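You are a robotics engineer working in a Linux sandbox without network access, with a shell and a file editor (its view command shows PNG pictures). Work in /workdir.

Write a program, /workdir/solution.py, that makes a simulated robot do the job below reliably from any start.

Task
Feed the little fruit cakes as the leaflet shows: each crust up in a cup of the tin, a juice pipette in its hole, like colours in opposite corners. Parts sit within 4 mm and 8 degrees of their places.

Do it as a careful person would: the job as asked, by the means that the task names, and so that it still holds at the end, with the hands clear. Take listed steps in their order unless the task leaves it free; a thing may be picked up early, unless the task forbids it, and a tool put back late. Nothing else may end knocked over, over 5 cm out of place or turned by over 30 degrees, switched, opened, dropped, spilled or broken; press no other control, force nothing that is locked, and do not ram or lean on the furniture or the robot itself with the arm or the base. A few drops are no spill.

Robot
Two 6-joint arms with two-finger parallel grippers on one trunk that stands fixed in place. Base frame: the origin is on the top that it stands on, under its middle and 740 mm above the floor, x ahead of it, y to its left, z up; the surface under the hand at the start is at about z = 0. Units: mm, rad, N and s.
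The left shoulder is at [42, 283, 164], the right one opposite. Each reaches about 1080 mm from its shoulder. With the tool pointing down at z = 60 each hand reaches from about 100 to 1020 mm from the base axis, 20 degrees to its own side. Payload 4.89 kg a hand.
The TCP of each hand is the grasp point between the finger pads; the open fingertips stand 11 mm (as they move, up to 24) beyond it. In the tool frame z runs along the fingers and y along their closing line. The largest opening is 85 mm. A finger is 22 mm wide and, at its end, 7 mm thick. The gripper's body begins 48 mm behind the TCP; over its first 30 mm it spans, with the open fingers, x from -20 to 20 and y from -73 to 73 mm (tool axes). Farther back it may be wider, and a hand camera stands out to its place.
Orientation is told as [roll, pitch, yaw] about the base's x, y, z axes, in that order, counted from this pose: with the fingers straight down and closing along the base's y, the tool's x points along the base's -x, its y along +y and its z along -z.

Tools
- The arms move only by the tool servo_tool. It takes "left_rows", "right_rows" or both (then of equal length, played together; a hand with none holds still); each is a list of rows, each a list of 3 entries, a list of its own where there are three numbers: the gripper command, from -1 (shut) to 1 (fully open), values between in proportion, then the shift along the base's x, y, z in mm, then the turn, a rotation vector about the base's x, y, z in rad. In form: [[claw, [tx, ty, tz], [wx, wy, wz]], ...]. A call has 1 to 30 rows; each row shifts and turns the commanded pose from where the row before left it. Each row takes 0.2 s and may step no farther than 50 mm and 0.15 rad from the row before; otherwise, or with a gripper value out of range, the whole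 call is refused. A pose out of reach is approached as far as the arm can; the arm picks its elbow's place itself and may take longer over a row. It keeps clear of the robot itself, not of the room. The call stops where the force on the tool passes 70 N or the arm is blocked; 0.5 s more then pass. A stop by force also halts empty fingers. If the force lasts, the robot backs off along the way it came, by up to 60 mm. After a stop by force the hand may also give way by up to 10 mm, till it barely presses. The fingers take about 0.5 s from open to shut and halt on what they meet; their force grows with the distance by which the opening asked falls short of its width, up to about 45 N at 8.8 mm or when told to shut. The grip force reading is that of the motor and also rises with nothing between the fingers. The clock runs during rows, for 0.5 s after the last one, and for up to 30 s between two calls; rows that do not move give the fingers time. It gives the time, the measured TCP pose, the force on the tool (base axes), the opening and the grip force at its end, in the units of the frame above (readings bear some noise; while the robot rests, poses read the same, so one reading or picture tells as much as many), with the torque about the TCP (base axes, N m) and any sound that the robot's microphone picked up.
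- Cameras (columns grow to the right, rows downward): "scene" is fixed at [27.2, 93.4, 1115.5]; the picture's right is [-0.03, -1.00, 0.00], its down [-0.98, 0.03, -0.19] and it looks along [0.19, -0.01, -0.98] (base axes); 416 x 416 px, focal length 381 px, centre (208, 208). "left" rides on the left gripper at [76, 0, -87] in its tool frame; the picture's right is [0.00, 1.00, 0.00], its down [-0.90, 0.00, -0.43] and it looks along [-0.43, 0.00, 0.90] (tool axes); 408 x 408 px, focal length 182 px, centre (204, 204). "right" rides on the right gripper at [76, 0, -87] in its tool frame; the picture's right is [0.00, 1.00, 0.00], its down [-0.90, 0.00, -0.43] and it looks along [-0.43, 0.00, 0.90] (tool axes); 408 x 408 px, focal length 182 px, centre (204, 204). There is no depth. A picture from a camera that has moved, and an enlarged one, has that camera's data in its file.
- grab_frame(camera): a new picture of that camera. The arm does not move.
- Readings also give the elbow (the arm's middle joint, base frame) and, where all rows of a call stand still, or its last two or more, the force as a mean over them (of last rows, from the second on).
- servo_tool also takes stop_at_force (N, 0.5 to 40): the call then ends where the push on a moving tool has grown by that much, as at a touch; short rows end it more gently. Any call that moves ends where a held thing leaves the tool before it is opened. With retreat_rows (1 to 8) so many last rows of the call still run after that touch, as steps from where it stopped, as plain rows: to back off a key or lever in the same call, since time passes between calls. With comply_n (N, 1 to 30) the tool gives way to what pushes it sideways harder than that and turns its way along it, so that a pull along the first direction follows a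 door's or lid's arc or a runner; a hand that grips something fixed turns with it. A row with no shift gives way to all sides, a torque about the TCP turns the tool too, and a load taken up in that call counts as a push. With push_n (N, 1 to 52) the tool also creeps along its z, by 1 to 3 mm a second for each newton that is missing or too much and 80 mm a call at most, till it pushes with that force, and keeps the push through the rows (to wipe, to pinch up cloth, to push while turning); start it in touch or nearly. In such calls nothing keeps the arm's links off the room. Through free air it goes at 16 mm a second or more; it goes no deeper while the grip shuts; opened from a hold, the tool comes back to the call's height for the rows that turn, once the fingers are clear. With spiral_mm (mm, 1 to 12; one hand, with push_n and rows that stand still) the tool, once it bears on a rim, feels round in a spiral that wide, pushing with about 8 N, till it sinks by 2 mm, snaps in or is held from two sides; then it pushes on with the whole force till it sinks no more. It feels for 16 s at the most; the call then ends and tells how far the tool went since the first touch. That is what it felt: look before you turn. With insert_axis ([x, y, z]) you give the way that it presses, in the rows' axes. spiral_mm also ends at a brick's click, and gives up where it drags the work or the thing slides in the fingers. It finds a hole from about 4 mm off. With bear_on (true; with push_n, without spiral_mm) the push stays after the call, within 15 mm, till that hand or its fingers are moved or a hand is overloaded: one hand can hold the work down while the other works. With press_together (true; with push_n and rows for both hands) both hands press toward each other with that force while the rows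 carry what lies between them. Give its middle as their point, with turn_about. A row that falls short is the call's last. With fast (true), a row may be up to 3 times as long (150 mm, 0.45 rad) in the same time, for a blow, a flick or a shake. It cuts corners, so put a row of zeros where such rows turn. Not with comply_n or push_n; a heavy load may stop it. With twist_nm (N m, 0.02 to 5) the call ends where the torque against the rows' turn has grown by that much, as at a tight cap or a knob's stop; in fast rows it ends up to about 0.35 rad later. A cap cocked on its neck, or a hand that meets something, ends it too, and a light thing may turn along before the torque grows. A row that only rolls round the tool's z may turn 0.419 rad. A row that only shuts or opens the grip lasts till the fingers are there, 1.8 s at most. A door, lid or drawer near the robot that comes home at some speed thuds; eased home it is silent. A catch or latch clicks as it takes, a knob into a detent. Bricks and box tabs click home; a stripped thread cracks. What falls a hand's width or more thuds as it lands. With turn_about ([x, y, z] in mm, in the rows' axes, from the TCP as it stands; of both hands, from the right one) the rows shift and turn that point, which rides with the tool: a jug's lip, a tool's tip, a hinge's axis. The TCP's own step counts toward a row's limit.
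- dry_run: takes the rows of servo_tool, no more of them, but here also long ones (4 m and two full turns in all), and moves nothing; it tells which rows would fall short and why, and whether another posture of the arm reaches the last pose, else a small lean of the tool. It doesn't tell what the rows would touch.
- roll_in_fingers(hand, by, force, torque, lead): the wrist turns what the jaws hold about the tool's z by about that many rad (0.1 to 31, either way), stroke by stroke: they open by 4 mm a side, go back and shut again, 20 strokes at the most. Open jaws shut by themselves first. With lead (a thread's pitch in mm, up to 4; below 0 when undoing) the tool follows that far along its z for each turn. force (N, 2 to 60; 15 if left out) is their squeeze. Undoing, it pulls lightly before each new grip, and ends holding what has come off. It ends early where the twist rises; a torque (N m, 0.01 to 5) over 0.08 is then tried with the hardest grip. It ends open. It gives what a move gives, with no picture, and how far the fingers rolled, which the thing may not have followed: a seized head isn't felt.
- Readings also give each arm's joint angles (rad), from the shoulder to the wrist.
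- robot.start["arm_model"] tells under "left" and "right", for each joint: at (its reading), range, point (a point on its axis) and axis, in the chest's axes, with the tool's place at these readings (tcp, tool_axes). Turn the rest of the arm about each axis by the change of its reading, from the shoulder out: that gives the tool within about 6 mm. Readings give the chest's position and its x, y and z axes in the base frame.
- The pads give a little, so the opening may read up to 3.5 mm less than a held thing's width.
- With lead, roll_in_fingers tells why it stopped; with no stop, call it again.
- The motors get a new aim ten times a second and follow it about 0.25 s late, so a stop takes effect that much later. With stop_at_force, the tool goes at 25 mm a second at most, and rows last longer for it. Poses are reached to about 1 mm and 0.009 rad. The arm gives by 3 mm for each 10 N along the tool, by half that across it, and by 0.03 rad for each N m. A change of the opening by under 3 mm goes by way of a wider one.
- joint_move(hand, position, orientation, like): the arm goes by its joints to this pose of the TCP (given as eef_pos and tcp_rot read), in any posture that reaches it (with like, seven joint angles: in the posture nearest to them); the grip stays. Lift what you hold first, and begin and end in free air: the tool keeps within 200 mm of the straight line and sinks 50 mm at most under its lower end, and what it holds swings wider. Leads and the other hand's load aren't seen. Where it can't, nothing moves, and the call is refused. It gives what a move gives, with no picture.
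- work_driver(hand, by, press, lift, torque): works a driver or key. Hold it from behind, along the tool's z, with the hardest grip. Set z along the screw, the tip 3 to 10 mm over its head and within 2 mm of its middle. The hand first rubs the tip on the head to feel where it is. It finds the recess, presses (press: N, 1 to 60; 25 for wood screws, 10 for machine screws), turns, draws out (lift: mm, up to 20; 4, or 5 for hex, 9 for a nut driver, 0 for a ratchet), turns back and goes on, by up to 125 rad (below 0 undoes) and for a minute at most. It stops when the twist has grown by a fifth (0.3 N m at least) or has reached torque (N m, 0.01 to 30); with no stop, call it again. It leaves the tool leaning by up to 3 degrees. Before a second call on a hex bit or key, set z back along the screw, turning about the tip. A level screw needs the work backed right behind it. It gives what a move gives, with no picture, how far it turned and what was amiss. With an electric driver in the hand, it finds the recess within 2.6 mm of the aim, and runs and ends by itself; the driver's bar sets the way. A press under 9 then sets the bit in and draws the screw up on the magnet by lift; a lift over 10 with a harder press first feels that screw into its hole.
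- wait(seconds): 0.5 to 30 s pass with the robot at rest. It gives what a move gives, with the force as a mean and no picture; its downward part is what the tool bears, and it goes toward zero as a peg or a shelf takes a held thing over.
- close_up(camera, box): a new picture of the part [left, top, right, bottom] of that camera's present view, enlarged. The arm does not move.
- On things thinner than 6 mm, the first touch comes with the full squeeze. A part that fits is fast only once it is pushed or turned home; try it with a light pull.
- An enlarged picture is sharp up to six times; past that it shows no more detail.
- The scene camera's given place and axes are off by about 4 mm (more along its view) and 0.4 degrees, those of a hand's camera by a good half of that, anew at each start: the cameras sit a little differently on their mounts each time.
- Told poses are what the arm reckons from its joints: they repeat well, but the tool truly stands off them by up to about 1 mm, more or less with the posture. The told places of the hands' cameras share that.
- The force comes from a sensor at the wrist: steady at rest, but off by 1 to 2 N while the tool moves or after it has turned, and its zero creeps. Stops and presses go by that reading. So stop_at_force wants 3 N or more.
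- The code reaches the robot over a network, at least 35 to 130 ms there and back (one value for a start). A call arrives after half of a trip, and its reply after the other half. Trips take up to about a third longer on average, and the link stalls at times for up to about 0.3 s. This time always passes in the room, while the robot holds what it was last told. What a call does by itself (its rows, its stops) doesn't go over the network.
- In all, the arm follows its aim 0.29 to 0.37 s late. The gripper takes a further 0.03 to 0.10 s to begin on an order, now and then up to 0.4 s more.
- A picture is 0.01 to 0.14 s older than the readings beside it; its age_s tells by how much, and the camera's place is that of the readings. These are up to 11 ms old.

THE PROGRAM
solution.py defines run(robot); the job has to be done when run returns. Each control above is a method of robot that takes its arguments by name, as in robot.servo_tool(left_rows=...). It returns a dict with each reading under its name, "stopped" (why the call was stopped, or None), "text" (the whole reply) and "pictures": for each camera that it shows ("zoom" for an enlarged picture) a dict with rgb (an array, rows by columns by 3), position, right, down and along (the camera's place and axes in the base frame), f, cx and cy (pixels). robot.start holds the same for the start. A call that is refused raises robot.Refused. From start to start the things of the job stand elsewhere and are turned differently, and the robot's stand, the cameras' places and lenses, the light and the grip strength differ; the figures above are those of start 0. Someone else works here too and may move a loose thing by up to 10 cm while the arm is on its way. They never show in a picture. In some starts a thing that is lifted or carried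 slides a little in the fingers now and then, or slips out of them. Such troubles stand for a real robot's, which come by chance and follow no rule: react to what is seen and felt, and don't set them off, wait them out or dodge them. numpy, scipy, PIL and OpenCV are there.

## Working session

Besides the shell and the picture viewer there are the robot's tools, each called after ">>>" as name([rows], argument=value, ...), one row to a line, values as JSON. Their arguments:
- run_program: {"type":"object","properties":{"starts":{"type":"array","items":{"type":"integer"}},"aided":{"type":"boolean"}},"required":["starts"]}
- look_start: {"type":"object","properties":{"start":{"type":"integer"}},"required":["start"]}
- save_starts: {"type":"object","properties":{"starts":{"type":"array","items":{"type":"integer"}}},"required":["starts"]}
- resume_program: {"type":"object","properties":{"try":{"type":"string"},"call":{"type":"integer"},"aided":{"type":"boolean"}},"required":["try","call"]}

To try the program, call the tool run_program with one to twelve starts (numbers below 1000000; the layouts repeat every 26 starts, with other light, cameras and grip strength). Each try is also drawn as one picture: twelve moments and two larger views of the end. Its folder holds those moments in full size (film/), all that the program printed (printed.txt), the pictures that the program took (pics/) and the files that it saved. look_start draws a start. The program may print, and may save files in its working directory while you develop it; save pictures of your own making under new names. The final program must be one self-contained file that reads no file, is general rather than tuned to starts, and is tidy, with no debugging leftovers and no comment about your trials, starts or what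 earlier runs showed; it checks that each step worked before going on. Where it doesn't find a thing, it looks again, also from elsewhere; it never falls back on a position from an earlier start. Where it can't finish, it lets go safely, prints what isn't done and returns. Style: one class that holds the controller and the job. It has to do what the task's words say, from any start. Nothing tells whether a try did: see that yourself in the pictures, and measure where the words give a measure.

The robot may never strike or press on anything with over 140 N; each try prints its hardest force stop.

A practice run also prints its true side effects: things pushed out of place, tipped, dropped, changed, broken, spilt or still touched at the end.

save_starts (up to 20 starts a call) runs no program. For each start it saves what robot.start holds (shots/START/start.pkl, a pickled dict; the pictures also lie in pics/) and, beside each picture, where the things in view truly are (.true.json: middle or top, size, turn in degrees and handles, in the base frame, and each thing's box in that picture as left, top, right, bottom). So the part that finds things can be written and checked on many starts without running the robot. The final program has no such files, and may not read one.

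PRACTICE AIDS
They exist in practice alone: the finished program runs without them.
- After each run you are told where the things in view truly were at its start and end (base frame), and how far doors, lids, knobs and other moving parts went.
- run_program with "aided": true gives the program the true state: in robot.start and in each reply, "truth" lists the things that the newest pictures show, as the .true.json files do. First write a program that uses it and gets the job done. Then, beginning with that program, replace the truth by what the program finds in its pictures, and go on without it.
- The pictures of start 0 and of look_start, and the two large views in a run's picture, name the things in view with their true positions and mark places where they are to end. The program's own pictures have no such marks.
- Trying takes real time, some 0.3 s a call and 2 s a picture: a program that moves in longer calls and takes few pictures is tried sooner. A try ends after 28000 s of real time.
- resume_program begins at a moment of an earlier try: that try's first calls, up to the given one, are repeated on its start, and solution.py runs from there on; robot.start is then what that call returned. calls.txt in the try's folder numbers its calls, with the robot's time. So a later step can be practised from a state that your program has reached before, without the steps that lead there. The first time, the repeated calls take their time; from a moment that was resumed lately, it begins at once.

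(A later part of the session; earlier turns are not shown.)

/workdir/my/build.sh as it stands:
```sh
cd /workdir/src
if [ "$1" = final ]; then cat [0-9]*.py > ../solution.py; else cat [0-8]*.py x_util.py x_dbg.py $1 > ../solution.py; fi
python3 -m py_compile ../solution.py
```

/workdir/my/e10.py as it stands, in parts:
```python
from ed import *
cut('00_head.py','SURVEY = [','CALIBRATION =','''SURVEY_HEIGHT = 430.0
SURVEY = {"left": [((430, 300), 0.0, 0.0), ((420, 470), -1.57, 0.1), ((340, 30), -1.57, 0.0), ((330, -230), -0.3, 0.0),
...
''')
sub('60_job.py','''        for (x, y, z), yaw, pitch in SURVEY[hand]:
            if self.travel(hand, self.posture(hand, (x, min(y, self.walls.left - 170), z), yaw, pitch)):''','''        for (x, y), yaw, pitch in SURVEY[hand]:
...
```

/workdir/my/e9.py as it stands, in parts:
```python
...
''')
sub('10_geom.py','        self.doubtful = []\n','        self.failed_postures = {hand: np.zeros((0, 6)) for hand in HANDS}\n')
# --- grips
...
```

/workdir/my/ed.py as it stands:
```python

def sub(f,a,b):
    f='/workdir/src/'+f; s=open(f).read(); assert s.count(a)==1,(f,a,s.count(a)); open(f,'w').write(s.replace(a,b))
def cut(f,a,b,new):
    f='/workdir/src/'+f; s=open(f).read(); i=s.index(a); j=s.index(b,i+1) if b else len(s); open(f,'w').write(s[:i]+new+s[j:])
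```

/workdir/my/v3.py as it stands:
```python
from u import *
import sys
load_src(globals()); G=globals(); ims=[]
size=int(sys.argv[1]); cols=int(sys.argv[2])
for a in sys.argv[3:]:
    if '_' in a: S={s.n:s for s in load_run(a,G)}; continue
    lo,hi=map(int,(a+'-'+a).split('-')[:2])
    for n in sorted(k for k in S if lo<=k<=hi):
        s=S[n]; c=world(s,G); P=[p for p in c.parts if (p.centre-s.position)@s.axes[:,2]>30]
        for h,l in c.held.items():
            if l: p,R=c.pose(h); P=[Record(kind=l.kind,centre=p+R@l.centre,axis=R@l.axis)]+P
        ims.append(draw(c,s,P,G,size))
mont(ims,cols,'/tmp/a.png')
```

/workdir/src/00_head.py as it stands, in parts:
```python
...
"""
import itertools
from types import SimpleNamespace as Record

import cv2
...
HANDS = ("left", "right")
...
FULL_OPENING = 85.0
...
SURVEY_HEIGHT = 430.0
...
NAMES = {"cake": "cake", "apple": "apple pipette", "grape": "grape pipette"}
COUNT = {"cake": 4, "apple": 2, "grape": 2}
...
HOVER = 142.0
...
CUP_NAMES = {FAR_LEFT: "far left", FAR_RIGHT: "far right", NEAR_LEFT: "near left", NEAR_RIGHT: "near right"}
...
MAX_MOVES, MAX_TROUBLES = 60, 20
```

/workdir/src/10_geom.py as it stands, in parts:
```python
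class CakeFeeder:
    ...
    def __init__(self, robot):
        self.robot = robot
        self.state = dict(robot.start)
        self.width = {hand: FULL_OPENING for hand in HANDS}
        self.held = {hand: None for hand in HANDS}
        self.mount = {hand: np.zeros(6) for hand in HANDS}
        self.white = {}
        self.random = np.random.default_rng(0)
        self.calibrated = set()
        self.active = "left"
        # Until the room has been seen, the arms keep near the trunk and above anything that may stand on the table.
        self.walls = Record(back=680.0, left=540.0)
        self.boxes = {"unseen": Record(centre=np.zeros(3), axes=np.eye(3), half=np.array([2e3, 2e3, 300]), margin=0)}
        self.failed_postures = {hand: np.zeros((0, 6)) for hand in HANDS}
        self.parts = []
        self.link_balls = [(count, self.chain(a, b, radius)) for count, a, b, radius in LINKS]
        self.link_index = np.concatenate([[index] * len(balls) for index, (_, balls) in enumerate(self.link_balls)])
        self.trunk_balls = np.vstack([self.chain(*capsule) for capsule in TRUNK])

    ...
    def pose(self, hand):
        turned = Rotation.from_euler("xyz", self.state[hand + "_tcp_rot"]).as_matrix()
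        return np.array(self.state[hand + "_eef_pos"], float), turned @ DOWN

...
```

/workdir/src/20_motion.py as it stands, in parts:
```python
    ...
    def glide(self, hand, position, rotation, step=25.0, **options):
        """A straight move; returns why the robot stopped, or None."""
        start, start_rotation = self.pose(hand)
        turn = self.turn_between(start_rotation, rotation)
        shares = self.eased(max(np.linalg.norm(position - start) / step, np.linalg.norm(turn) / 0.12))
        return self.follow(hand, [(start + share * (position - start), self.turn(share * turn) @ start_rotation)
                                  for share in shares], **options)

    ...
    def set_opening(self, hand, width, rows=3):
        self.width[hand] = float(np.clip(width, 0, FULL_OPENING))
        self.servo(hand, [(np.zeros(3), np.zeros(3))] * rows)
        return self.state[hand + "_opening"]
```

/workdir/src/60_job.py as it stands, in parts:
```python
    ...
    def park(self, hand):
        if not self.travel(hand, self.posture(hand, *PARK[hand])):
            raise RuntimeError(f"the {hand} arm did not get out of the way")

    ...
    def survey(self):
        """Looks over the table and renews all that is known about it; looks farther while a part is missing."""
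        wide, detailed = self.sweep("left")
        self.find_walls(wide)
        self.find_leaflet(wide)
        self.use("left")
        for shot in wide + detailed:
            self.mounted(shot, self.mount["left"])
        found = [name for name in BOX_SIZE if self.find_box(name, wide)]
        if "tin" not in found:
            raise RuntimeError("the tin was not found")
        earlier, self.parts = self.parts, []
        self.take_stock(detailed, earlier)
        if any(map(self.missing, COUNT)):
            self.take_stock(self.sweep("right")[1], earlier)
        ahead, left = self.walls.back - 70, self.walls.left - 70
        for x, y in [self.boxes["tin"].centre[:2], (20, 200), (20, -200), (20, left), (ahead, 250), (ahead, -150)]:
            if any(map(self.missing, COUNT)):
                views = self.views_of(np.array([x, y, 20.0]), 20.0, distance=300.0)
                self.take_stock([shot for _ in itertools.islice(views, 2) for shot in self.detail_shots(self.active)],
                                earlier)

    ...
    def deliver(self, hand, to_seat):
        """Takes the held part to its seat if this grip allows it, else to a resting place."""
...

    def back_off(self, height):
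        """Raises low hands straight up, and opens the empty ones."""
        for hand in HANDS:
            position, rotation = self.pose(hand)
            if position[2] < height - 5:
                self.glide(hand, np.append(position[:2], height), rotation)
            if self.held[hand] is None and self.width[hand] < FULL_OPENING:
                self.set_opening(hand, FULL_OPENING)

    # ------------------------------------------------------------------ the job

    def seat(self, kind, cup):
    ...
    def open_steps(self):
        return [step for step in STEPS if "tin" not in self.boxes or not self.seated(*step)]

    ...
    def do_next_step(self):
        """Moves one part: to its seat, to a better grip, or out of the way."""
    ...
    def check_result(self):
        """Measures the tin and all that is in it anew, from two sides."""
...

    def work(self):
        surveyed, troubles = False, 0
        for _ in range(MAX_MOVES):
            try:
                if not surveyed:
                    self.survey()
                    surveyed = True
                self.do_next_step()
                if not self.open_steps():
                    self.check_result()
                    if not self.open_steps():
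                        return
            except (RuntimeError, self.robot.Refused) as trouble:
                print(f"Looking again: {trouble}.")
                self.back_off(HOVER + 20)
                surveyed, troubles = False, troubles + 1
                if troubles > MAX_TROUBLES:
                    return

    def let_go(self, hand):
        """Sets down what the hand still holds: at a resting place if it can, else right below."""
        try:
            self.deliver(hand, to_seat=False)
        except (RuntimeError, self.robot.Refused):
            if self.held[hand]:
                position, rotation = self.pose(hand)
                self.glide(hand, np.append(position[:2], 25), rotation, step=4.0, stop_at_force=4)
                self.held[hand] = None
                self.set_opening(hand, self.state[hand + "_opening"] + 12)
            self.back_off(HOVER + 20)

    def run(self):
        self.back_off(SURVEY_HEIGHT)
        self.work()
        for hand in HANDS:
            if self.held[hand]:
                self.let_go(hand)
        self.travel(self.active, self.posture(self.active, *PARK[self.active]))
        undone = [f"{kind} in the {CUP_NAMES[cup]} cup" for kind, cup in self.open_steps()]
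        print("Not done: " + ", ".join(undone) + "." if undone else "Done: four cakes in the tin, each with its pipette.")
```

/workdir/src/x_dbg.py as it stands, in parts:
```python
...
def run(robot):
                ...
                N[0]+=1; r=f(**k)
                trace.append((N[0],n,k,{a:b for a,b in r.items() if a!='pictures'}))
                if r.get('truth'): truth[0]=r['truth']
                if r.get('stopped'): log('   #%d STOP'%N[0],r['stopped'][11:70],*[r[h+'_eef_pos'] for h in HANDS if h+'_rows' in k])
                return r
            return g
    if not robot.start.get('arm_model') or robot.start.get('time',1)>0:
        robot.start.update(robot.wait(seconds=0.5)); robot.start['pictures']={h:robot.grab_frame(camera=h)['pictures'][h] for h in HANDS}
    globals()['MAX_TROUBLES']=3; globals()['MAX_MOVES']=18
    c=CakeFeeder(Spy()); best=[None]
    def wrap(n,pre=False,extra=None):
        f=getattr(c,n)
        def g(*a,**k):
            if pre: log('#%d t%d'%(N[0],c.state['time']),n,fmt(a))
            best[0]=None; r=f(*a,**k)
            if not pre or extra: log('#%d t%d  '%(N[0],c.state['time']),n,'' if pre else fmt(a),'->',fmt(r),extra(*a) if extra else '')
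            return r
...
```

View /workdir/start0/pics/000_scene.png

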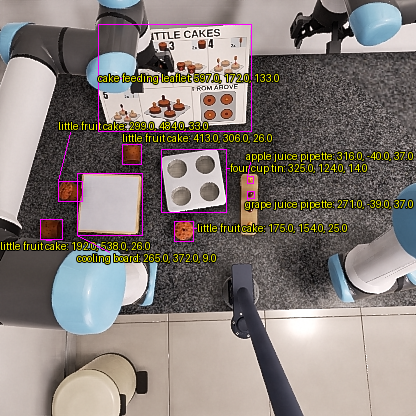

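```bash
cd /workdir/my && cat > e11.py <<'EOF'
from ed import *
sub('00_head.py','import itertools\n','import itertools\nfrom contextlib import suppress\n')
cut('60_job.py','    def back_off(','    # ------------------------------------------------------------------ the job','''    def back_off(self, height):
        """Raises low hands straight up, and opens the empty ones."""
        for hand in HANDS * 2:
            position, rotation = self.pose(hand)
            with suppress(*self.troubles):
                if position[2] < height - 5:
                    self.glide(hand, np.append(position[:2], height), rotation)
                if self.held[hand] is None and self.width[hand] < FULL_OPENING:
                    self.set_opening(hand, FULL_OPENING)

''')
sub('10_geom.py','''        self.state = dict(robot.start)
''','''        self.troubles = (RuntimeError, robot.Refused)
        self.state = dict(robot.start)
''')
cut('60_job.py','    def work(self):',None,'''    def work(self):
        """Takes the leaflet's steps till all of them are seen to be done, or till patience runs out."""
        surveyed, patience = False, PATIENCE
        for _ in range(MAX_MOVES):
            try:
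                if not surveyed:
                    self.survey()
                    surveyed = True
                self.do_next_step()
                if not self.open_steps():
                    self.check_result()
                    if not self.open_steps():
                        return
            except self.troubles as trouble:
                print(f"Looking again: {trouble}.")
                self.back_off(HOVER + 20)
                patience -= 4 if self.lost else 1
                surveyed = False
                if patience < 0:
                    return

    def let_go(self, hand):
        """Sets down what the hand still holds: at a resting place if it can, else right below."""
        with suppress(*self.troubles):
            self.deliver(hand, to_seat=False)
        with suppress(*self.troubles):
            if self.held[hand]:
                position, rotation = self.pose(hand)
                self.glide(hand, np.append(position[:2], 25), rotation, step=4.0, stop_at_force=4)
                self.held[hand] = None
                self.set_opening(hand, self.state[hand + "_opening"] + 12)

    def run(self):
        self.back_off(SURVEY_HEIGHT)
        self.work()
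        for hand in HANDS:
            if self.held[hand]:
                self.let_go(hand)
        self.back_off(HOVER + 20)
        with suppress(*self.troubles):
            self.park(self.active)
        undone = [f"the {NAMES[kind]} in the {CUP_NAMES[cup]} cup" for kind, cup in self.open_steps()]
        print(f"Not done: {', '.join(undone)}." if undone else "Done: four cakes in the tin, each with its pipette.")
''')
sub('60_job.py','''                                earlier)

    def missing''','''                                earlier)
        self.lost = any(map(self.missing, COUNT))

    def missing''')
sub('10_geom.py','''        self.parts = []
''','''        self.parts = []
        self.lost = False
''')
sub('x_dbg.py',"globals()['MAX_TROUBLES']=3; globals()['MAX_MOVES']=18","globals()['PATIENCE']=4; globals()['MAX_MOVES']=22")
EOF
python3 e11.py && bash build.sh
```

```text
(no output)
```

>>> run_program(starts=[26,27,28,30,33,34], aided=true)

```text
start 26: the program ran to its end; ended at 497 s after 289 calls; force stops 0; side effects: none; picture: runs/016_start26/film.png
truly, at the start (base frame, mm): four cup tin middle [325.0, 124.0, 14.0], turned -83.0 degrees; apple juice pipette middle [184.0, -33.0, 37.0], turned -94.0 degrees; little fruit cake middle [175.0, 154.0, 25.0], turned -127.0 degrees; grape juice pipette middle [228.0, -36.0, 37.0], turned -94.0 degrees; little fruit cake middle [413.0, 306.0, 26.0], turned -109.0 degrees; apple juice pipette middle [316.0, -40.0, 37.0], turned -94.0 degrees; little fruit cake middle [299.0, 484.0, 33.0], turned 117.0 degrees; grape juice pipette middle [271.0, -39.0, 37.0], turned -94.0 degrees; cake feeding leaflet middle [597.0, 173.0, 133.0], turned -88.0 degrees; cooling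 board middle [265.0, 372.0, 9.0], turned -94.0 degrees
truly, at the end (base frame, mm): four cup tin middle [325.0, 124.0, 14.0], turned -83.0 degrees; little fruit cake middle [279.0, 161.0, 27.0], turned -48.0 degrees; apple juice pipette middle [372.0, 88.0, 55.0], turned -63.0 degrees; little fruit cake middle [372.0, 88.0, 27.0], turned -114.0 degrees; grape juice pipette middle [288.0, 77.0, 55.0], turned -79.0 degrees; little fruit cake middle [289.0, 77.0, 27.0], turned -63.0 degrees; apple juice pipette middle [278.0, 161.0, 55.0], turned -79.0 degrees; little fruit cake middle [362.0, 171.0, 27.0], turned 30.0 degrees; grape juice pipette middle [362.0, 172.0, 55.0], turned -64.0 degrees
Done: four cakes in the tin, each with its pipette.

start 27: the program ran to its end; ended at 369 s after 264 calls; force stops 0; side effects: none; picture: runs/016_start27/film.png
truly, at the start (base frame, mm): four cup tin middle [306.0, -21.0, 14.0], turned -88.0 degrees; little fruit cake middle [290.0, 239.0, 43.0], turned -36.0 degrees; apple juice pipette middle [224.0, -181.0, 37.0], turned -86.0 degrees; little fruit cake middle [106.0, -96.0, 25.0], turned 78.0 degrees; grape juice pipette middle [268.0, -178.0, 37.0], turned -86.0 degrees; little fruit cake middle [123.0, 147.0, 25.0], turned 9.0 degrees; apple juice pipette middle [356.0, -170.0, 37.0], turned -86.0 degrees; little fruit cake middle [447.0, 298.0, 26.0], turned -83.0 degrees; grape juice pipette middle [311.0, -175.0, 37.0], turned -86.0 degrees; cake feeding leaflet middle [556.0, -69.0, 133.0], turned -86.0 degrees; cooling board middle [299.0, 216.0, 9.0], turned -83.0 degrees; pipette rack middle [290.0, -176.0, 15.0], turned -86.0 degrees
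truly, at the end (base frame, mm): four cup tin middle [306.0, -21.0, 14.0], turned -88.0 degrees; little fruit cake middle [346.0, 23.0, 27.0], turned -50.0 degrees; apple juice pipette middle [224.0, -181.0, 37.0], turned -86.0 degrees; little fruit cake middle [350.0, -62.0, 27.0], turned 108.0 degrees; grape juice pipette middle [268.0, -178.0, 37.0], turned -86.0 degrees; little fruit cake middle [272.0, 181.0, 43.0], turned 15.0 degrees; apple juice pipette middle [356.0, -170.0, 37.0], turned -86.0 degrees; little fruit cake middle [447.0, 298.0, 26.0], turned -83.0 degrees; grape juice pipette middle [311.0, -175.0, 37.0], turned -86.0 degrees
Looking again: the tin has moved.
Looking again: the tin has moved.
Looking again: the tin has moved.
Looking again: the tin has moved.
Looking again: the tin has moved.
Not done: the cake in the near right cup, the cake in the near left cup, the app

start 28: the program ran to its end; ended at 390 s after 255 calls; force stops 0; side effects: none; picture: runs/016_start28/film.png
truly, at the start (base frame, mm): four cup tin middle [242.0, 28.0, 14.0], turned -79.0 degrees; little fruit cake middle [363.0, 285.0, 43.0], turned 150.0 degrees; apple juice pipette middle [203.0, -172.0, 37.0], turned -78.0 degrees; little fruit cake middle [407.0, 110.0, 25.0], turned -102.0 degrees; grape juice pipette middle [246.0, -163.0, 37.0], turned -78.0 degrees; little fruit cake middle [181.0, 283.0, 25.0], turned 125.0 degrees; apple juice pipette middle [332.0, -142.0, 37.0], turned -78.0 degrees; little fruit cake middle [272.0, 375.0, 25.0], turned -120.0 degrees; grape juice pipette middle [289.0, -153.0, 37.0], turned -78.0 degrees; cake feeding leaflet middle [601.0, 38.0, 133.0], turned -86.0 degrees; pipette rack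 middle [268.0, -157.0, 15.0], turned -78.0 degrees
truly, at the end (base frame, mm): four cup tin middle [242.0, 28.0, 14.0], turned -79.0 degrees; little fruit cake middle [275.0, 77.0, 27.0], turned 105.0 degrees; apple juice pipette middle [203.0, -172.0, 37.0], turned -78.0 degrees; little fruit cake middle [291.0, -6.0, 27.0], turned -117.0 degrees; grape juice pipette middle [246.0, -163.0, 37.0], turned -78.0 degrees; little fruit cake middle [208.0, -21.0, 27.0], turned -24.0 degrees; apple juice pipette middle [332.0, -142.0, 37.0], turned -78.0 degrees; little fruit cake middle [272.0, 375.0, 25.0], turned -120.0 degrees; grape juice pipette middle [289.0, -153.0, 37.0], turned -78.0 degrees
Looking again: the arm can't reach down there.
Looking again: the arm can't reach down there.
Looking again: the arm can't reach down there.
Looking again: the arm can't reach down there.
Looking again: the arm can't reach down there.
Not done: the cake in the near left cup, the apple pipette in the near left cup,

start 30: the program ran to its end; ended at 394 s after 242 calls; force stops 0; side effects: none; picture: runs/016_start30/film.png
truly, at the start (base frame, mm): four cup tin middle [288.0, 64.0, 14.0], turned -94.0 degrees; little fruit cake middle [232.0, 387.0, 25.0], turned -113.0 degrees; little fruit cake middle [253.0, 299.0, 43.0], turned 40.0 degrees; little fruit cake middle [150.0, 150.0, 25.0], turned 172.0 degrees; apple juice pipette middle [356.0, -110.0, 37.0], turned -102.0 degrees; little fruit cake middle [345.0, 417.0, 25.0], turned 78.0 degrees; grape juice pipette middle [312.0, -102.0, 37.0], turned -102.0 degrees; cake feeding leaflet middle [543.0, 119.0, 133.0], turned -95.0 degrees; cooling board middle [316.0, 266.0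, 9.0], turned -91.0 degrees
truly, at the end (base frame, mm): four cup tin middle [288.0, 64.0, 14.0], turned -94.0 degrees; little fruit cake middle [243.0, 25.0, 27.0], turned 7.0 degrees; apple juice pipette middle [249.0, 108.0, 55.0], turned -87.0 degrees; little fruit cake middle [333.0, 104.0, 27.0], turned 11.0 degrees; grape juice pipette middle [242.0, 25.0, 55.0], turned -93.0 degrees; little fruit cake middle [328.0, 20.0, 27.0], turned 172.0 degrees; apple juice pipette middle [327.0, 20.0, 55.0], turned -86.0 degrees; little fruit cake middle [249.0, 108.0, 27.0], turned 18.0 degrees; grape juice pipette middle [332.0, 105.0, 55.0], turned -87.0 degrees
Done: four cakes in the tin, each with its pipette.

start 33: the program ran to its end; ended at 477 s after 297 calls; force stops 0; side effects: none; picture: runs/016_start33/film.png
truly, at the start (base frame, mm): four cup tin middle [336.0, 32.0, 14.0], turned -97.0 degrees; little fruit cake middle [194.0, 239.0, 25.0], turned 51.0 degrees; apple juice pipette middle [208.0, -181.0, 37.0], turned -74.0 degrees; little fruit cake middle [177.0, 21.0, 25.0], turned 69.0 degrees; grape juice pipette middle [251.0, -169.0, 37.0], turned -74.0 degrees; little fruit cake middle [407.0, 281.0, 43.0], turned -31.0 degrees; apple juice pipette middle [335.0, -143.0, 37.0], turned -74.0 degrees; little fruit cake middle [217.0, 363.0, 25.0], turned -4.0 degrees; grape juice pipette middle [293.0, -157.0, 37.0], turned -74.0 degrees; cake feeding leaflet middle [601.0, -23.0, 133.0], turned -83.0 degrees; cooling board middle [322.0, 247.0, 9.0], turned -96.0 degrees
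truly, at the end (base frame, mm): four cup tin middle [336.0, 32.0, 14.0], turned -97.0 degrees; little fruit cake middle [289.0, -5.0, 27.0], turned -10.0 degrees; apple juice pipette middle [373.0, -15.0, 55.0], turned -59.0 degrees; little fruit cake middle [373.0, -15.0, 27.0], turned 83.0 degrees; grape juice pipette middle [289.0, -5.0, 55.0], turned -58.0 degrees; little fruit cake middle [384.0, 68.0, 27.0], turned -61.0 degrees; apple juice pipette middle [299.0, 79.0, 55.0], turned -59.0 degrees; little fruit cake middle [299.0, 78.0, 27.0], turned 144.0 degrees; grape juice pipette middle [383.0, 68.0, 55.0], turned -59.0 degrees
Looking again: the fingers met something on the way down.
Done: four cakes in the tin, each with its pipette.

start 34: the program ran to its end; ended at 598 s after 386 calls; force stops 0; side effects: none; picture: runs/016_start34/film.png
truly, at the start (base frame, mm): four cup tin middle [268.0, 34.0, 14.0], turned -95.0 degrees; little fruit cake middle [464.0, 288.0, 26.0], turned -85.0 degrees; apple juice pipette middle [212.0, -124.0, 37.0], turned -105.0 degrees; little fruit cake middle [320.0, 190.0, 43.0], turned -34.0 degrees; grape juice pipette middle [255.0, -135.0, 37.0], turned -105.0 degrees; little fruit cake middle [279.0, 292.0, 43.0], turned 29.0 degrees; apple juice pipette middle [341.0, -156.0, 37.0], turned -105.0 degrees; little fruit cake middle [178.0, 257.0, 25.0], turned 21.0 degrees; grape juice pipette middle [298.0, -146.0, 37.0], turned -105.0 degrees; cake feeding leaflet middle [580.0, 58.0, 133.0], turned -95.0 degrees; pipette rack middle [277.0, -140.0, 15.0], turned -105.0 degrees
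truly, at the end (base frame, mm): four cup tin middle [268.0, 34.0, 14.0], turned -95.0 degrees; little fruit cake middle [229.0, 79.0, 27.0], turned 127.0 degrees; apple juice pipette middle [229.0, 79.0, 55.0], turned -90.0 degrees; little fruit cake middle [306.0, -12.0, 27.0], turned -64.0 degrees; grape juice pipette middle [313.0, 71.0, 55.0], turned -90.0 degrees; little fruit cake middle [222.0, -5.0, 27.0], turned -33.0 degrees; apple juice pipette middle [306.0, -13.0, 55.0], turned -104.0 degrees; little fruit cake middle [313.0, 72.0, 27.0], turned -54.0 degrees; grape juice pipette middle [351.0, 153.0, 25.0], turned 175.0 degrees
Looking again: the cake has moved.
Looking again: the grape pipette could not be put in its place.
Looking again: the grape pipette could not be put in its place.
Looking again: the grape pipette could not be put in its place.
Looking again: the grape pipette could not be put in its place.
Not done: the grape pipette in the near right cup.
```

```bash
cd /workdir; my/lg 016_start27 | tail -50; grep fit_box runs/016_start27/log.txt | cut -c1-100
```

```text
#120 place [<l lean29 grip30[-12   0  26] cake(266.2 -64.3 27.0|.00 .00 1.00) op75 c309>]
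#123 !! Looking again: the tin has moved.
#151 find_part [cake [] []] -> [448. 298.  25.] 
#151 find_part [cake [] []] -> [352. -65.  25.] 
#151 find_part [cake [] []] -> [349.  22.  25.] 
#151 find_part [apple [] []] -> [ 226. -179.   55.] 
#151 find_part [apple [] []] -> [ 355. -170.   55.] 
#151 find_part [grape [] []] -> [ 313. -176.   55.] 
#151 find_part [grape [] []] -> [ 268. -179.   55.] 
#151 survey   (702, 566) tinbox(305.7 -21.7 2.5) boardbox(299.1 214.6 6.4) rackbox(290.7 -177.2 4.1) leafletbox(527.3 -71.3 4.0) c[447 298  26]! c[350 -62  27]! c[346  23  27]! a[ 224 -182  
#151 place [<l lean29 grip30[-12   0  26] cake(265.6 -65.4 27.0|.00 .00 1.00) op75 c351>]
#154 !! Looking again: the tin has moved.
#182 find_part [cake [] []] -> [448. 298.  25.] 
#182 find_part [cake [] []] -> [352. -65.  25.] 
#182 find_part [cake [] []] -> [349.  22.  25.] 
#182 find_part [apple [] []] -> [ 223. -182.   36.] 
#182 find_part [apple [] []] -> [ 355. -170.   55.] 
#182 find_part [grape [] []] -> [ 313. -176.   55.] 
#182 find_part [grape [] []] -> [ 268. -179.   55.] 
#182 survey   (702, 566) tinbox(305.7 -21.6 2.5) boardbox(299.2 214.8 6.5) rackbox(290.6 -177.2 4.2) leafletbox(527.3 -71.3 4.0) c[447 298  26]! c[350 -62  27]! c[346  23  27]! a[ 224 -182  
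#182 place [<l lean29 grip30[-12   0  26] cake(265.6 -65.4 27.0|.00 .00 1.00) op75 c350>]
#185 !! Looking again: the tin has moved.
#213 find_part [cake [] []] -> [448. 298.  25.] 
#213 find_part [cake [] []] -> [352. -65.  25.] 
#213 find_part [cake [] []] -> [349.  22.  25.] 
#213 find_part [apple [] []] -> [ 226. -179.   55.] 
#213 find_part [apple [] []] -> [ 355. -170.   55.] 
#213 find_part [grape [] []] -> [ 313. -176.   55.] 
#213 find_part [grape [] []] -> [ 268. -179.   55.] 
#213 survey   (702, 566) tinbox(305.9 -21.7 2.5) boardbox(299.2 215.0 6.5) rackbox(290.8 -176.8 4.4) leafletbox(527.3 -71.3 4.0) c[447 298  26]! c[350 -62  27]! c[346  23  27]! a[ 224 -182  
#213 place [<l lean29 grip30[-12   0  26] cake(265.8 -65.5 27.0|.00 .00 1.00) op75 c350>]
#216 !! Looking again: the tin has moved.
#244 find_part [cake [] []] -> [448. 298.  25.] 
#244 find_part [cake [] []] -> [352. -65.  25.] 
#244 find_part [cake [] []] -> [349.  22.  25.] 
#244 find_part [apple [] []] -> [ 226. -179.   55.] 
#244 find_part [apple [] []] -> [ 355. -170.   55.] 
#244 find_part [grape [] []] -> [ 313. -176.   55.] 
#244 find_part [grape [] []] -> [ 268. -179.   55.] 
#244 survey   (702, 566) tinbox(305.8 -21.4 2.5) boardbox(299.1 215.0 6.5) rackbox(290.6 -177.1 4.3) leafletbox(527.3 -71.3 4.0) c[447 298  26]! c[350 -62  27]! c[346  23  27]! a[ 224 -182  
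#244 place [<l lean29 grip30[-12   0  26] cake(265.7 -65.2 27.0|.00 .00 1.00) op75 c351>]
#247 !! Looking again: the tin has moved.
#247 place [<l lean29 grip30[-12   0  26] cake(272.7 181.8 43.0|.00 .00 1.00) op75 c257>]
#251 load cake(-11.5 .9 28.1|.43 -.02 -.90) q0.82 true [-8.99  .85 26.32] tilt 8/4
#252 place [<l lean25 grip25[-12   1  28] cake(272.7 181.8 43.0|.00 .00 1.00) op75 c167>]
#257 load cake(-10.0 1.5 27.4|.38 -.02 -.93) q0.85 true [-8.95  .88 26.85] tilt 3/3
#259 load cake(-10.3 1.2 27.8|.39 -.03 -.92) q0.83 true [-9.16  .29 26.06] tilt 1/1
   #260 STOP touch [273.6, 180.7, 70.9]
#264 !! Not done: the cake in the near right cup, the cake in the near left cup, the apple pipette in the near left cup, the apple pipette in the far right cup, the grape pipette in the far 
cpu 59.045499854
#41 t48   fit_box [box(306.5 -21.3 2.6) [] white] -> 0.80 
#41 t48   fit_box [box(299.3 214.5 6.6) [] light] -> 0.81 
#41 t48   fit_box [box(290.5 -177.2 4.3) [] light] -> 0.76 
#83 t130   fit_box [box(307.1 -21.5 2.0) [] white] -> 0.95 
#104 t162   fit_box [box(306.4 -20.7 2.3) [] white] -> 1.00 
#123 t196   fit_box [box(306.0 -20.7 1.7) [] white] -> 0.20 
#151 t220   fit_box [box(305.7 -21.7 2.5) [] white] -> 0.86 
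#151 t220   fit_box [box(299.1 214.6 6.4) [] light] -> 0.92 
#151 t220   fit_box [box(290.7 -177.2 4.1) [] light] -> 0.81 
#154 t232   fit_box [box(306.6 -21.6 2.4) [] white] -> 0.20 
#182 t256   fit_box [box(305.7 -21.6 2.5) [] white] -> 0.79 
#182 t256   fit_box [box(299.2 214.8 6.5) [] light] -> 0.88 
#182 t256   fit_box [box(290.6 -177.2 4.2) [] light] -> 0.83 
#185 t268   fit_box [box(305.6 -21.6 1.5) [] white] -> 0.20 
#213 t292   fit_box [box(305.9 -21.7 2.5) [] white] -> 0.85 
#213 t292   fit_box [box(299.2 215.0 6.5) [] light] -> 0.90 
#213 t292   fit_box [box(290.8 -176.8 4.4) [] light] -> 0.74 
#216 t306   fit_box [box(306.0 -21.7 2.1) [] white] -> 0.23 
#244 t330   fit_box [box(305.8 -21.4 2.5) [] white] -> 0.81 
#244 t330   fit_box [box(299.1 215.0 6.5) [] light] -> 0.91 
#244 t330   fit_box [box(290.6 -177.1 4.3) [] light] -> 0.81 
#247 t342   fit_box [box(305.9 -21.4 1.5) [] white] -> 0.23 
```

```bash
cd /workdir; my/lg 016_start28 | grep -v "find_part" | tail -22; cat > my/tr.py <<'EOF'
import pickle,sys
T=pickle.load(open(f'/workdir/runs/{sys.argv[1]}/trace.pkl','rb'))
for n,name,k,r in T:
    if sys.argv[2]=='dry':
        if name=='dry_run' and 'fall short' in r['text']: print(n,k,r['text'][:500])
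    else:
        lo,hi=map(int,(sys.argv[2]+'-'+sys.argv[2]).split('-')[:2])
        if lo<=n<=hi:
            h='left' if 'left_rows' in k else 'right' if 'right_rows' in k else None
            if name=='servo_tool': print(n,h[0],len(k[h+'_rows']),'claw %.2f'%k[h+'_rows'][-1][0],r[h+'_eef_pos'],r[h+'_tcp_rot'],r[h+'_contact_force'],r[h+'_opening'],r[h+'_grip_force'],(r['stopped'] or '')[:60],r.get('sound',''))
            else: print(n,name,k if name!='dry_run' else '')
            if len(sys.argv)>3 and r.get('truth'): print('     ',[(t['name'][:6],t['centre'],t.get('tilt')) for t in r['truth'] if sys.argv[3] in t['name']])
EOF
python3 my/tr.py 016_start28 dry
```

```text
#116 confirm [left cake(181.6 283.4 24.8|.00 .00 1.00 q0.96)] -> True q0.96
#120 place [<l lean14 grip-15[ 4  0 24] cake(209.2 -21.2 27.0|.00 .00 1.00) op75 c310>]
#125 load cake(4.8 .3 25.4|-.24 .00 -.97) q0.86 true [ 4.71 -.22 24.52] tilt 0/1
#127 load cake(4.7 .3 25.0|-.25 -.01 -.97) q0.83 true [ 5.14  .04 23.97] tilt 1/0
   #128 STOP touch [206.8, -20.4, 52.4]
#132 confirm [left cake(208.1 -20.4 27.0|-.00 .00 1.00 q0.87)] -> True q0.87
#132 pick [<l lean0 grip0[ 5  0 28] cake(272.6 375.7 24.6|.00 .00 1.00 q0.83) op75 c409>]
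#134 !! Looking again: the arm can't reach down there.
#162 survey   (754, 614) tinbox(242.2 27.9 10.9) boardbox(315.4 235.3 .1) rackbox(269.0 -156.8 12.4) leafletbox(571.3 36.7 4.0) c[273 376  25]! c[208 -20  27]! c[276  77  27]! c[291  -6  27]
#162 pick [<l lean0 grip0[-5  0 28] cake(272.6 375.7 24.6|.00 .00 1.00 q0.83) op75 c333>]
#164 !! Looking again: the arm can't reach down there.
#192 survey   (754, 614) tinbox(242.2 27.9 10.9) boardbox(316.0 235.3 -.1) rackbox(269.1 -156.6 12.5) leafletbox(571.3 36.7 4.0) c[273 376  25]! c[276  77  27]! c[208 -20  27]! c[291  -6  27
#192 pick [<l lean0 grip0[-5  0 28] cake(272.6 375.7 24.6|.00 .00 1.00 q0.83) op75 c333>]
#194 !! Looking again: the arm can't reach down there.
#222 survey   (750, 614) tinbox(242.4 27.4 11.1) boardbox(315.9 234.5 -.3) rackbox(268.8 -156.9 12.4) leafletbox(571.3 36.7 4.0) c[273 376  25]! c[208 -20  27]! c[276  77  27]! c[291  -6  27
#222 pick [<l lean0 grip0[-5  0 28] cake(272.6 375.7 24.6|.00 .00 1.00 q0.83) op75 c335>]
#224 !! Looking again: the arm can't reach down there.
#252 survey   (754, 614) tinbox(242.4 27.5 11.0) boardbox(315.8 235.1 -.2) rackbox(269.0 -157.1 12.4) leafletbox(571.3 36.7 4.0) c[273 376  25]! c[208 -20  27]! c[276  77  27]! c[291  -6  27
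#252 pick [<l lean0 grip0[-5  0 28] cake(272.6 375.7 24.6|.00 .00 1.00 q0.83) op75 c336>]
#254 !! Looking again: the arm can't reach down there.
#255 !! Not done: the cake in the near left cup, the apple pipette in the near left cup, the apple pipette in the far right cup, the grape pipette in the far left cup, the grape pipette in t
cpu 66.164994723
134 {'left_rows': [[0, [-0.09706934336108096, -0.1681298239087789, -117.35332585877933], [0, 0, 0]]]} left hand would fall short: row 1 (row 1: the arm would meet the robot's body; short by 4.0 mm and 0.0 rad; no clear posture reaches the last pose from here; it does with the tool turned by [-0.227, 0.122, 0.0] rad about the base axes)
164 {'left_rows': [[0, [-0.035819446890068794, -0.1336809949719095, -117.35332585877933], [0, 0, 0]]]} left hand would fall short: row 1 (row 1: the arm would meet the robot's body; short by 5.0 mm and 0.0 rad; no clear posture reaches the last pose from here; it does with the tool turned by [0.14, -0.227, 0.0] rad about the base axes)
194 {'left_rows': [[0, [-0.0970693433610808, -0.16812982390877884, -117.35332585877933], [0, 0, 0]]]} left hand would fall short: row 1 (row 1: the arm would meet the robot's body; short by 5.0 mm and 0.0 rad; no clear posture reaches the last pose from here; it does with the tool turned by [0.07, -0.262, 0.0] rad about the base axes)
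224 {'left_rows': [[0, [1.0178738645624542e-07, -0.07322257973394641, -117.35332585877933], [0, 0, 0]]]} left hand would fall short: row 1 (row 1: the arm would meet the robot's body; short by 4.0 mm and 0.0 rad; no clear posture reaches the last pose from here; it does with the tool turned by [0.262, 0.0, 0.0] rad about the base axes)
254 {'left_rows': [[0, [-0.16733781814024937, -0.16733843348608907, -117.35332585877933], [0, 0, 0]]]} left hand would fall short: row 1 (row 1: the arm would meet the robot's body; short by 5.0 mm and 0.0 rad; no clear posture reaches the last pose from here; it does with the tool turned by [0.192, -0.192, 0.0] rad about the base axes)
```

```bash
cd /workdir; my/lg 016_start33 | grep -v find_part | grep -B8 -A8 "fingers met"; echo; my/lg 016_start34 | grep -v "find_part" | grep -B5 -A3 "has moved";  my/lg 016_start34 | grep -v "find_part" | tail -42
```

```text
#123 place [<l lean0 grip0[-5  0 28] cake(288.6 -4.1 27.0|.00 .00 1.00) op75 c149>]
#128 load cake(-5.3 .8 28.7|-.00 -.00 -1.00) q0.84 true [-5.13  .29 28.51] tilt 0/0
#131 load cake(-5.1 .8 28.9|-.00 -.00 -1.00) q0.89 true [-5.34 -.28 28.71] tilt 0/0
   #132 STOP touch [286.5, -9.4, 55.5]
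#136 confirm [left cake(288.5 -4.7 27.0|-.00 -.00 1.00 q0.93)] -> True q0.93
#136 pick [<l lean15 grip-15[-1  0 27] cake(216.2 363.6 24.2|.00 -.00 1.00 q0.81) op75 c361>]
#139 confirm [left cake(216.3 363.5 24.2|-.00 -.00 1.00 q0.88)] -> True q0.88
   #141 STOP touch [223.6, 361.0, 57.9]
#142 !! Looking again: the fingers met something on the way down.
#175 recognise [cake [] [256. 430.  25.]] -> cake(256.9 425.6 24.7|-.00 -.00 1.00 q0.90) 
#175 survey   (754, 614) tinbox(335.4 32.3 -6.9) boardbox(322.0 247.5 -6.0) rackbox(271.8 -160.9 16.2) leafletbox(571.0 -29.0 6.0) c[257 426  25]! c[372 -15  27]! c[383  68  27]! c[289  -5  
#175 pick [<l lean15 grip-15[ 4  0 24] cake(256.9 425.6 24.7|-.00 -.00 1.00 q0.90) op75 c176>]
#178 confirm [left cake(257.2 425.4 24.7|.00 -.00 1.00 q0.94)] -> True q0.94
#182 place [<l lean14 grip-15[ 4  0 24] cake(298.8 79.1 27.0|.00 .00 1.00) op75 c325>]
#188 load cake(3.9 -.0 24.5|-.24 -.01 -.97) q0.68 true [ 3.38 -.22 23.95] tilt 0/1
#190 load cake(4.0 .3 24.4|-.24 -.01 -.97) q0.70 true [ 3.14 -.2  23.43] tilt 2/0
   #193 STOP touch [297.5, 80.5, 51.1]

#113 load cake(4.0 .2 24.9|-.24 -.02 -.97) q0.85 true [ 3.    .25 24.21] tilt 1/0
   #114 STOP touch [310.5, 69.4, 51.8]
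#118 confirm [left cake(311.7 70.5 27.0|-.00 -.00 1.00 q0.89)] -> True q0.89
#118 pick [<l lean36 grip135[-1  0  5] cake(353.7 275.9 40.9|.13 -.08 -.99 q0.92) op75 c446>]
#121 confirm [left cake(353.7 275.9 40.9|.13 -.08 -.99 q0.92)] -> False q0.22
#121 !! Looking again: the cake has moved.
#154 recognise [cake [] [352. 277.  45.]] -> cake(353.3 275.7 42.4|.00 .00 1.00 q0.97) 
#154 survey   (754, 610) tinbox(266.5 32.8 -5.0) boardbox(313.5 233.6 -.0) rackbox(276.3 -140.9 -14.4) leafletbox(551.2 58.1 -5.0) c[463 288  26]! c[353 276  42]! c[312  71  27]! c[305 -13  
#154 pick [<l lean0 grip0[ 0  0 25] cake(353.3 275.7 42.4|.00 .00 1.00 q0.97) op75 c47>]
   #211 STOP touch [228.3, 80.1, 52.3]
#215 confirm [left cake(228.8 78.7 27.0|.00 -.00 1.00 q0.91)] -> True q0.91
#215 pick [<l lean2 grip0[ 0  0 28] apple(212.0 -124.2 37.0|-.04 -.01 1.00 q0.92) op35 c134>]
#218 confirm [left apple(212.0 -124.3 37.0|-.04 -.01 1.00 q0.88)] -> True q0.88
#222 place [<l lean0 grip0[ 0  0 28] apple(228.8 78.7 55.0|.00 .00 1.00) op35 c142>]
#225 confirm [left cake(229.2 79.0 27.0|.00 -.00 1.00 q0.88)] -> True q0.88
#227 load apple(-.2 .1 27.9|.01 -.01 -1.00) q0.99 true [ .18 -.15 28.7 ] tilt 1/0
#230 load apple(-.2 .1 27.7|.01 -.01 -1.00) q0.99 true [ .15  .53 28.7 ] tilt 0/0
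   #232 STOP touch [228.7, 78.7, 83.9]
#236 confirm [left apple(228.4 78.5 55.0|-.00 -.00 1.00 q0.92)] -> True q0.92
#236 pick [<l lean1 grip0[ 0  0 28] apple(340.2 -156.6 36.8|-.01 .03 1.00 q0.84) op35 c137>]
#239 confirm [left apple(341.4 -158.2 36.8|-.00 .02 1.00 q0.92)] -> True q0.92
#243 place [<l lean0 grip0[ 0  0 28] apple(305.4 -12.8 55.0|.00 .00 1.00) op35 c120>]
#246 confirm [left cake(305.4 -12.7 27.0|.00 -.00 1.00 q0.89)] -> True q0.89
#249 load apple(0.0 .1 28.7|-.00 -.01 -1.00) q0.99 true [ .62  .24 27.7 ] tilt 0/0
#252 load apple(0.0 .1 29.0|-.00 -.01 -1.00) q0.99 true [ 1.39  .4  27.99] tilt 1/0
   #254 STOP touch [305.5, -13.1, 83.2]
#258 confirm [left apple(306.1 -13.3 55.0|-.00 -.00 1.00 q0.94)] -> True q0.94
#258 pick [<l lean1 grip0[ 0  0 28] grape(254.5 -135.6 36.8|-.03 -.01 1.00 q0.91) op35 c84>]
#261 confirm [left grape(254.3 -135.6 36.8|-.03 -.00 1.00 q0.92)] -> True q0.92
#265 place [<l lean0 grip0[ 0  0 28] grape(311.7 70.5 55.0|.00 .00 1.00) op35 c137>]
#268 confirm [left cake(312.3 71.1 27.0|.00 .00 1.00 q0.84)] -> True q0.84
#270 load grape(0.2 .0 28.3|-.01 -.00 -1.00) q1.00 true [ .71  .18 29.2 ] tilt 1/0
#273 load grape(0.3 -.0 29.1|-.02 .00 -1.00) q0.99 true [ .7  -.44 28.39] tilt 0/0
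   #276 STOP touch [312.9, 71.7, 83.6]
#280 confirm [left grape(312.6 69.7 55.0|.00 -.00 1.00 q0.75)] -> True q0.75
#280 pick [<l lean2 grip0[ 0  0 28] grape(297.1 -146.5 36.8|-.04 -.00 1.00 q0.87) op35 c122>]
#283 confirm [left grape(298.8 -147.3 36.8|-.04 -.00 1.00 q0.89)] -> True q0.89
#287 place [<l lean0 grip0[ 0  0 28] grape(221.5 -5.1 55.0|.00 .00 1.00) op35 c125>]
#290 confirm [left cake(221.7 -5.5 27.0|.00 .00 1.00 q0.87)] -> True q0.87
#292 load grape(0.4 .2 22.0|-.04 -.01 -1.00) q0.83 true [ .12  .58 29.1 ] tilt 3/2
#294 load grape(1.1 .0 17.1|-.09 -.01 -1.00) q0.98 true [-.13 -.29 28.93] tilt 5/3
#295 !! Looking again: the grape pipette could not be put in its place.
#323 survey   (754, 610) tinbox(266.6 32.5 -4.9) boardbox(313.6 233.8 -.1) rackbox(276.8 -141.8 -14.8) leafletbox(551.2 58.1 -5.0) c[222  -5  27]! c[229  79  27]! c[312  71  27]! c[305 -13  
#323 !! Looking again: the grape pipette could not be put in its place.
#351 survey   (754, 610) tinbox(266.5 32.7 -5.0) boardbox(313.7 234.0 -.0) rackbox(276.7 -141.7 -14.7) leafletbox(551.2 58.1 -5.0) c[222  -5  27]! c[229  79  27]! c[305 -13  27]! c[312  71  
#351 !! Looking again: the grape pipette could not be put in its place.
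#379 survey   (750, 610) tinbox(266.3 32.4 -5.0) boardbox(313.5 233.6 .0) rackbox(276.3 -141.8 -14.7) leafletbox(551.2 58.1 -5.0) c[222  -5  27]! c[229  79  27]! c[305 -13  27]! c[312  71  2
#379 !! Looking again: the grape pipette could not be put in its place.
   #382 STOP touch [380.2, 299.8, 79.7]
#386 !! Not done: the grape pipette in the near right cup.
cpu 70.181312764
```

```bash
cd /workdir/my; python3 v3.py 400 3 016_start27 123 016_start34 292 294 270 121; cp /tmp/a.png /tmp/a1.png; ./lg 016_start34 | grep recognise | head -5; python3 tr.py 016_start33 138-142 cake
```

```text
#45 recognise [cake [] [175. 256.  25.]] -> cake(177.3 256.5 24.6|-.00 -.01 1.00 q0.86) 
#49 recognise [cake [] [463. 289.  25.]] -> cake(462.9 287.7 26.0|1.00 .03 .07 q0.89) 
#53 recognise [cake [] [277. 295.  45.]] -> cake(353.7 275.9 40.9|.13 -.08 -.99 q0.92) 
#56 recognise [cake [] [277. 295.  45.]] -> cake(251.0 266.7 94.3|.15 -.12 -.98 q0.18) 
#58 recognise [cake [] [277. 295.  45.]] -> cake(351.0 278.6 48.3|-.46 .83 .30 q0.67) 
138 dry_run 
      [('little', [289.0, -5.0, 27.0], 0), ('little', [373.0, -15.0, 27.0], 0), ('little', [384.0, 68.0, 27.0], 0), ('little', [217.0, 363.0, 25.0], 0)]
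139 close_up {'camera': 'left', 'box': [162, 117, 246, 201]}
      [('little', [289.0, -5.0, 27.0], 0), ('little', [373.0, -15.0, 27.0], 0), ('little', [384.0, 68.0, 27.0], 0), ('little', [217.0, 363.0, 25.0], 0)]
140 l 6 claw 0.76 [223.8, 361.4, 106.1] [-0.005, -0.262, 2.877] [0.2, 3.1, 1.4] 75.2 0.1  
      [('little', [289.0, -5.0, 27.0], 0), ('little', [373.0, -15.0, 27.0], 0), ('little', [384.0, 68.0, 27.0], 0), ('little', [257.0, 425.0, 25.0], 0)]
141 l 14 claw 0.76 [223.6, 361.0, 57.9] [-0.005, -0.264, 2.885] [-0.3, 0.1, -0.5] 75.2 0.0 stopped in row 12 (left hand): the force on the tool changed 
      [('little', [289.0, -5.0, 27.0], 0), ('little', [373.0, -15.0, 27.0], 0), ('little', [384.0, 68.0, 27.0], 0), ('little', [258.0, 426.0, 25.0], 0)]
142 l 8 claw 0.76 [224.0, 360.7, 168.2] [-0.005, -0.264, 2.88] [0.0, -0.3, -0.1] 75.2 0.1  
      [('little', [289.0, -5.0, 27.0], 0), ('little', [373.0, -15.0, 27.0], 0), ('little', [384.0, 68.0, 27.0], 0), ('little', [258.0, 426.0, 25.0], 0)]Traceback (most recent call last):
  File "/workdir/my/v3.py", line 9, in <module>
    s=S[n]; c=world(s,G); P=[p for p in c.parts if (p.centre-s.position)@s.axes[:,2]>30]
              ~~~~~^^^^^
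  File "/workdir/my/u.py", line 35, in world
    c=g['CakeFeeder'](g['Record'](start=start(0)))
  File "<string>", line 107, in __init__
AttributeError: 'types.SimpleNamespace' object has no attribute 'Refused'
```

View /tmp/a1.png

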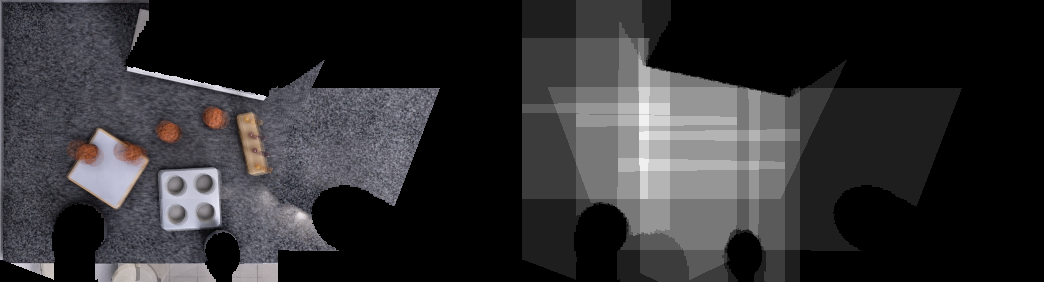

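```bash
cd /workdir/my; sed -i "s/g\['Record'\](start=start(0))/g['Record'](start=start(0),Refused=KeyError)/" u.py; python3 v3.py 400 3 016_start27 123 016_start34 292 294 270 121 53
```

```text
(no output)
```

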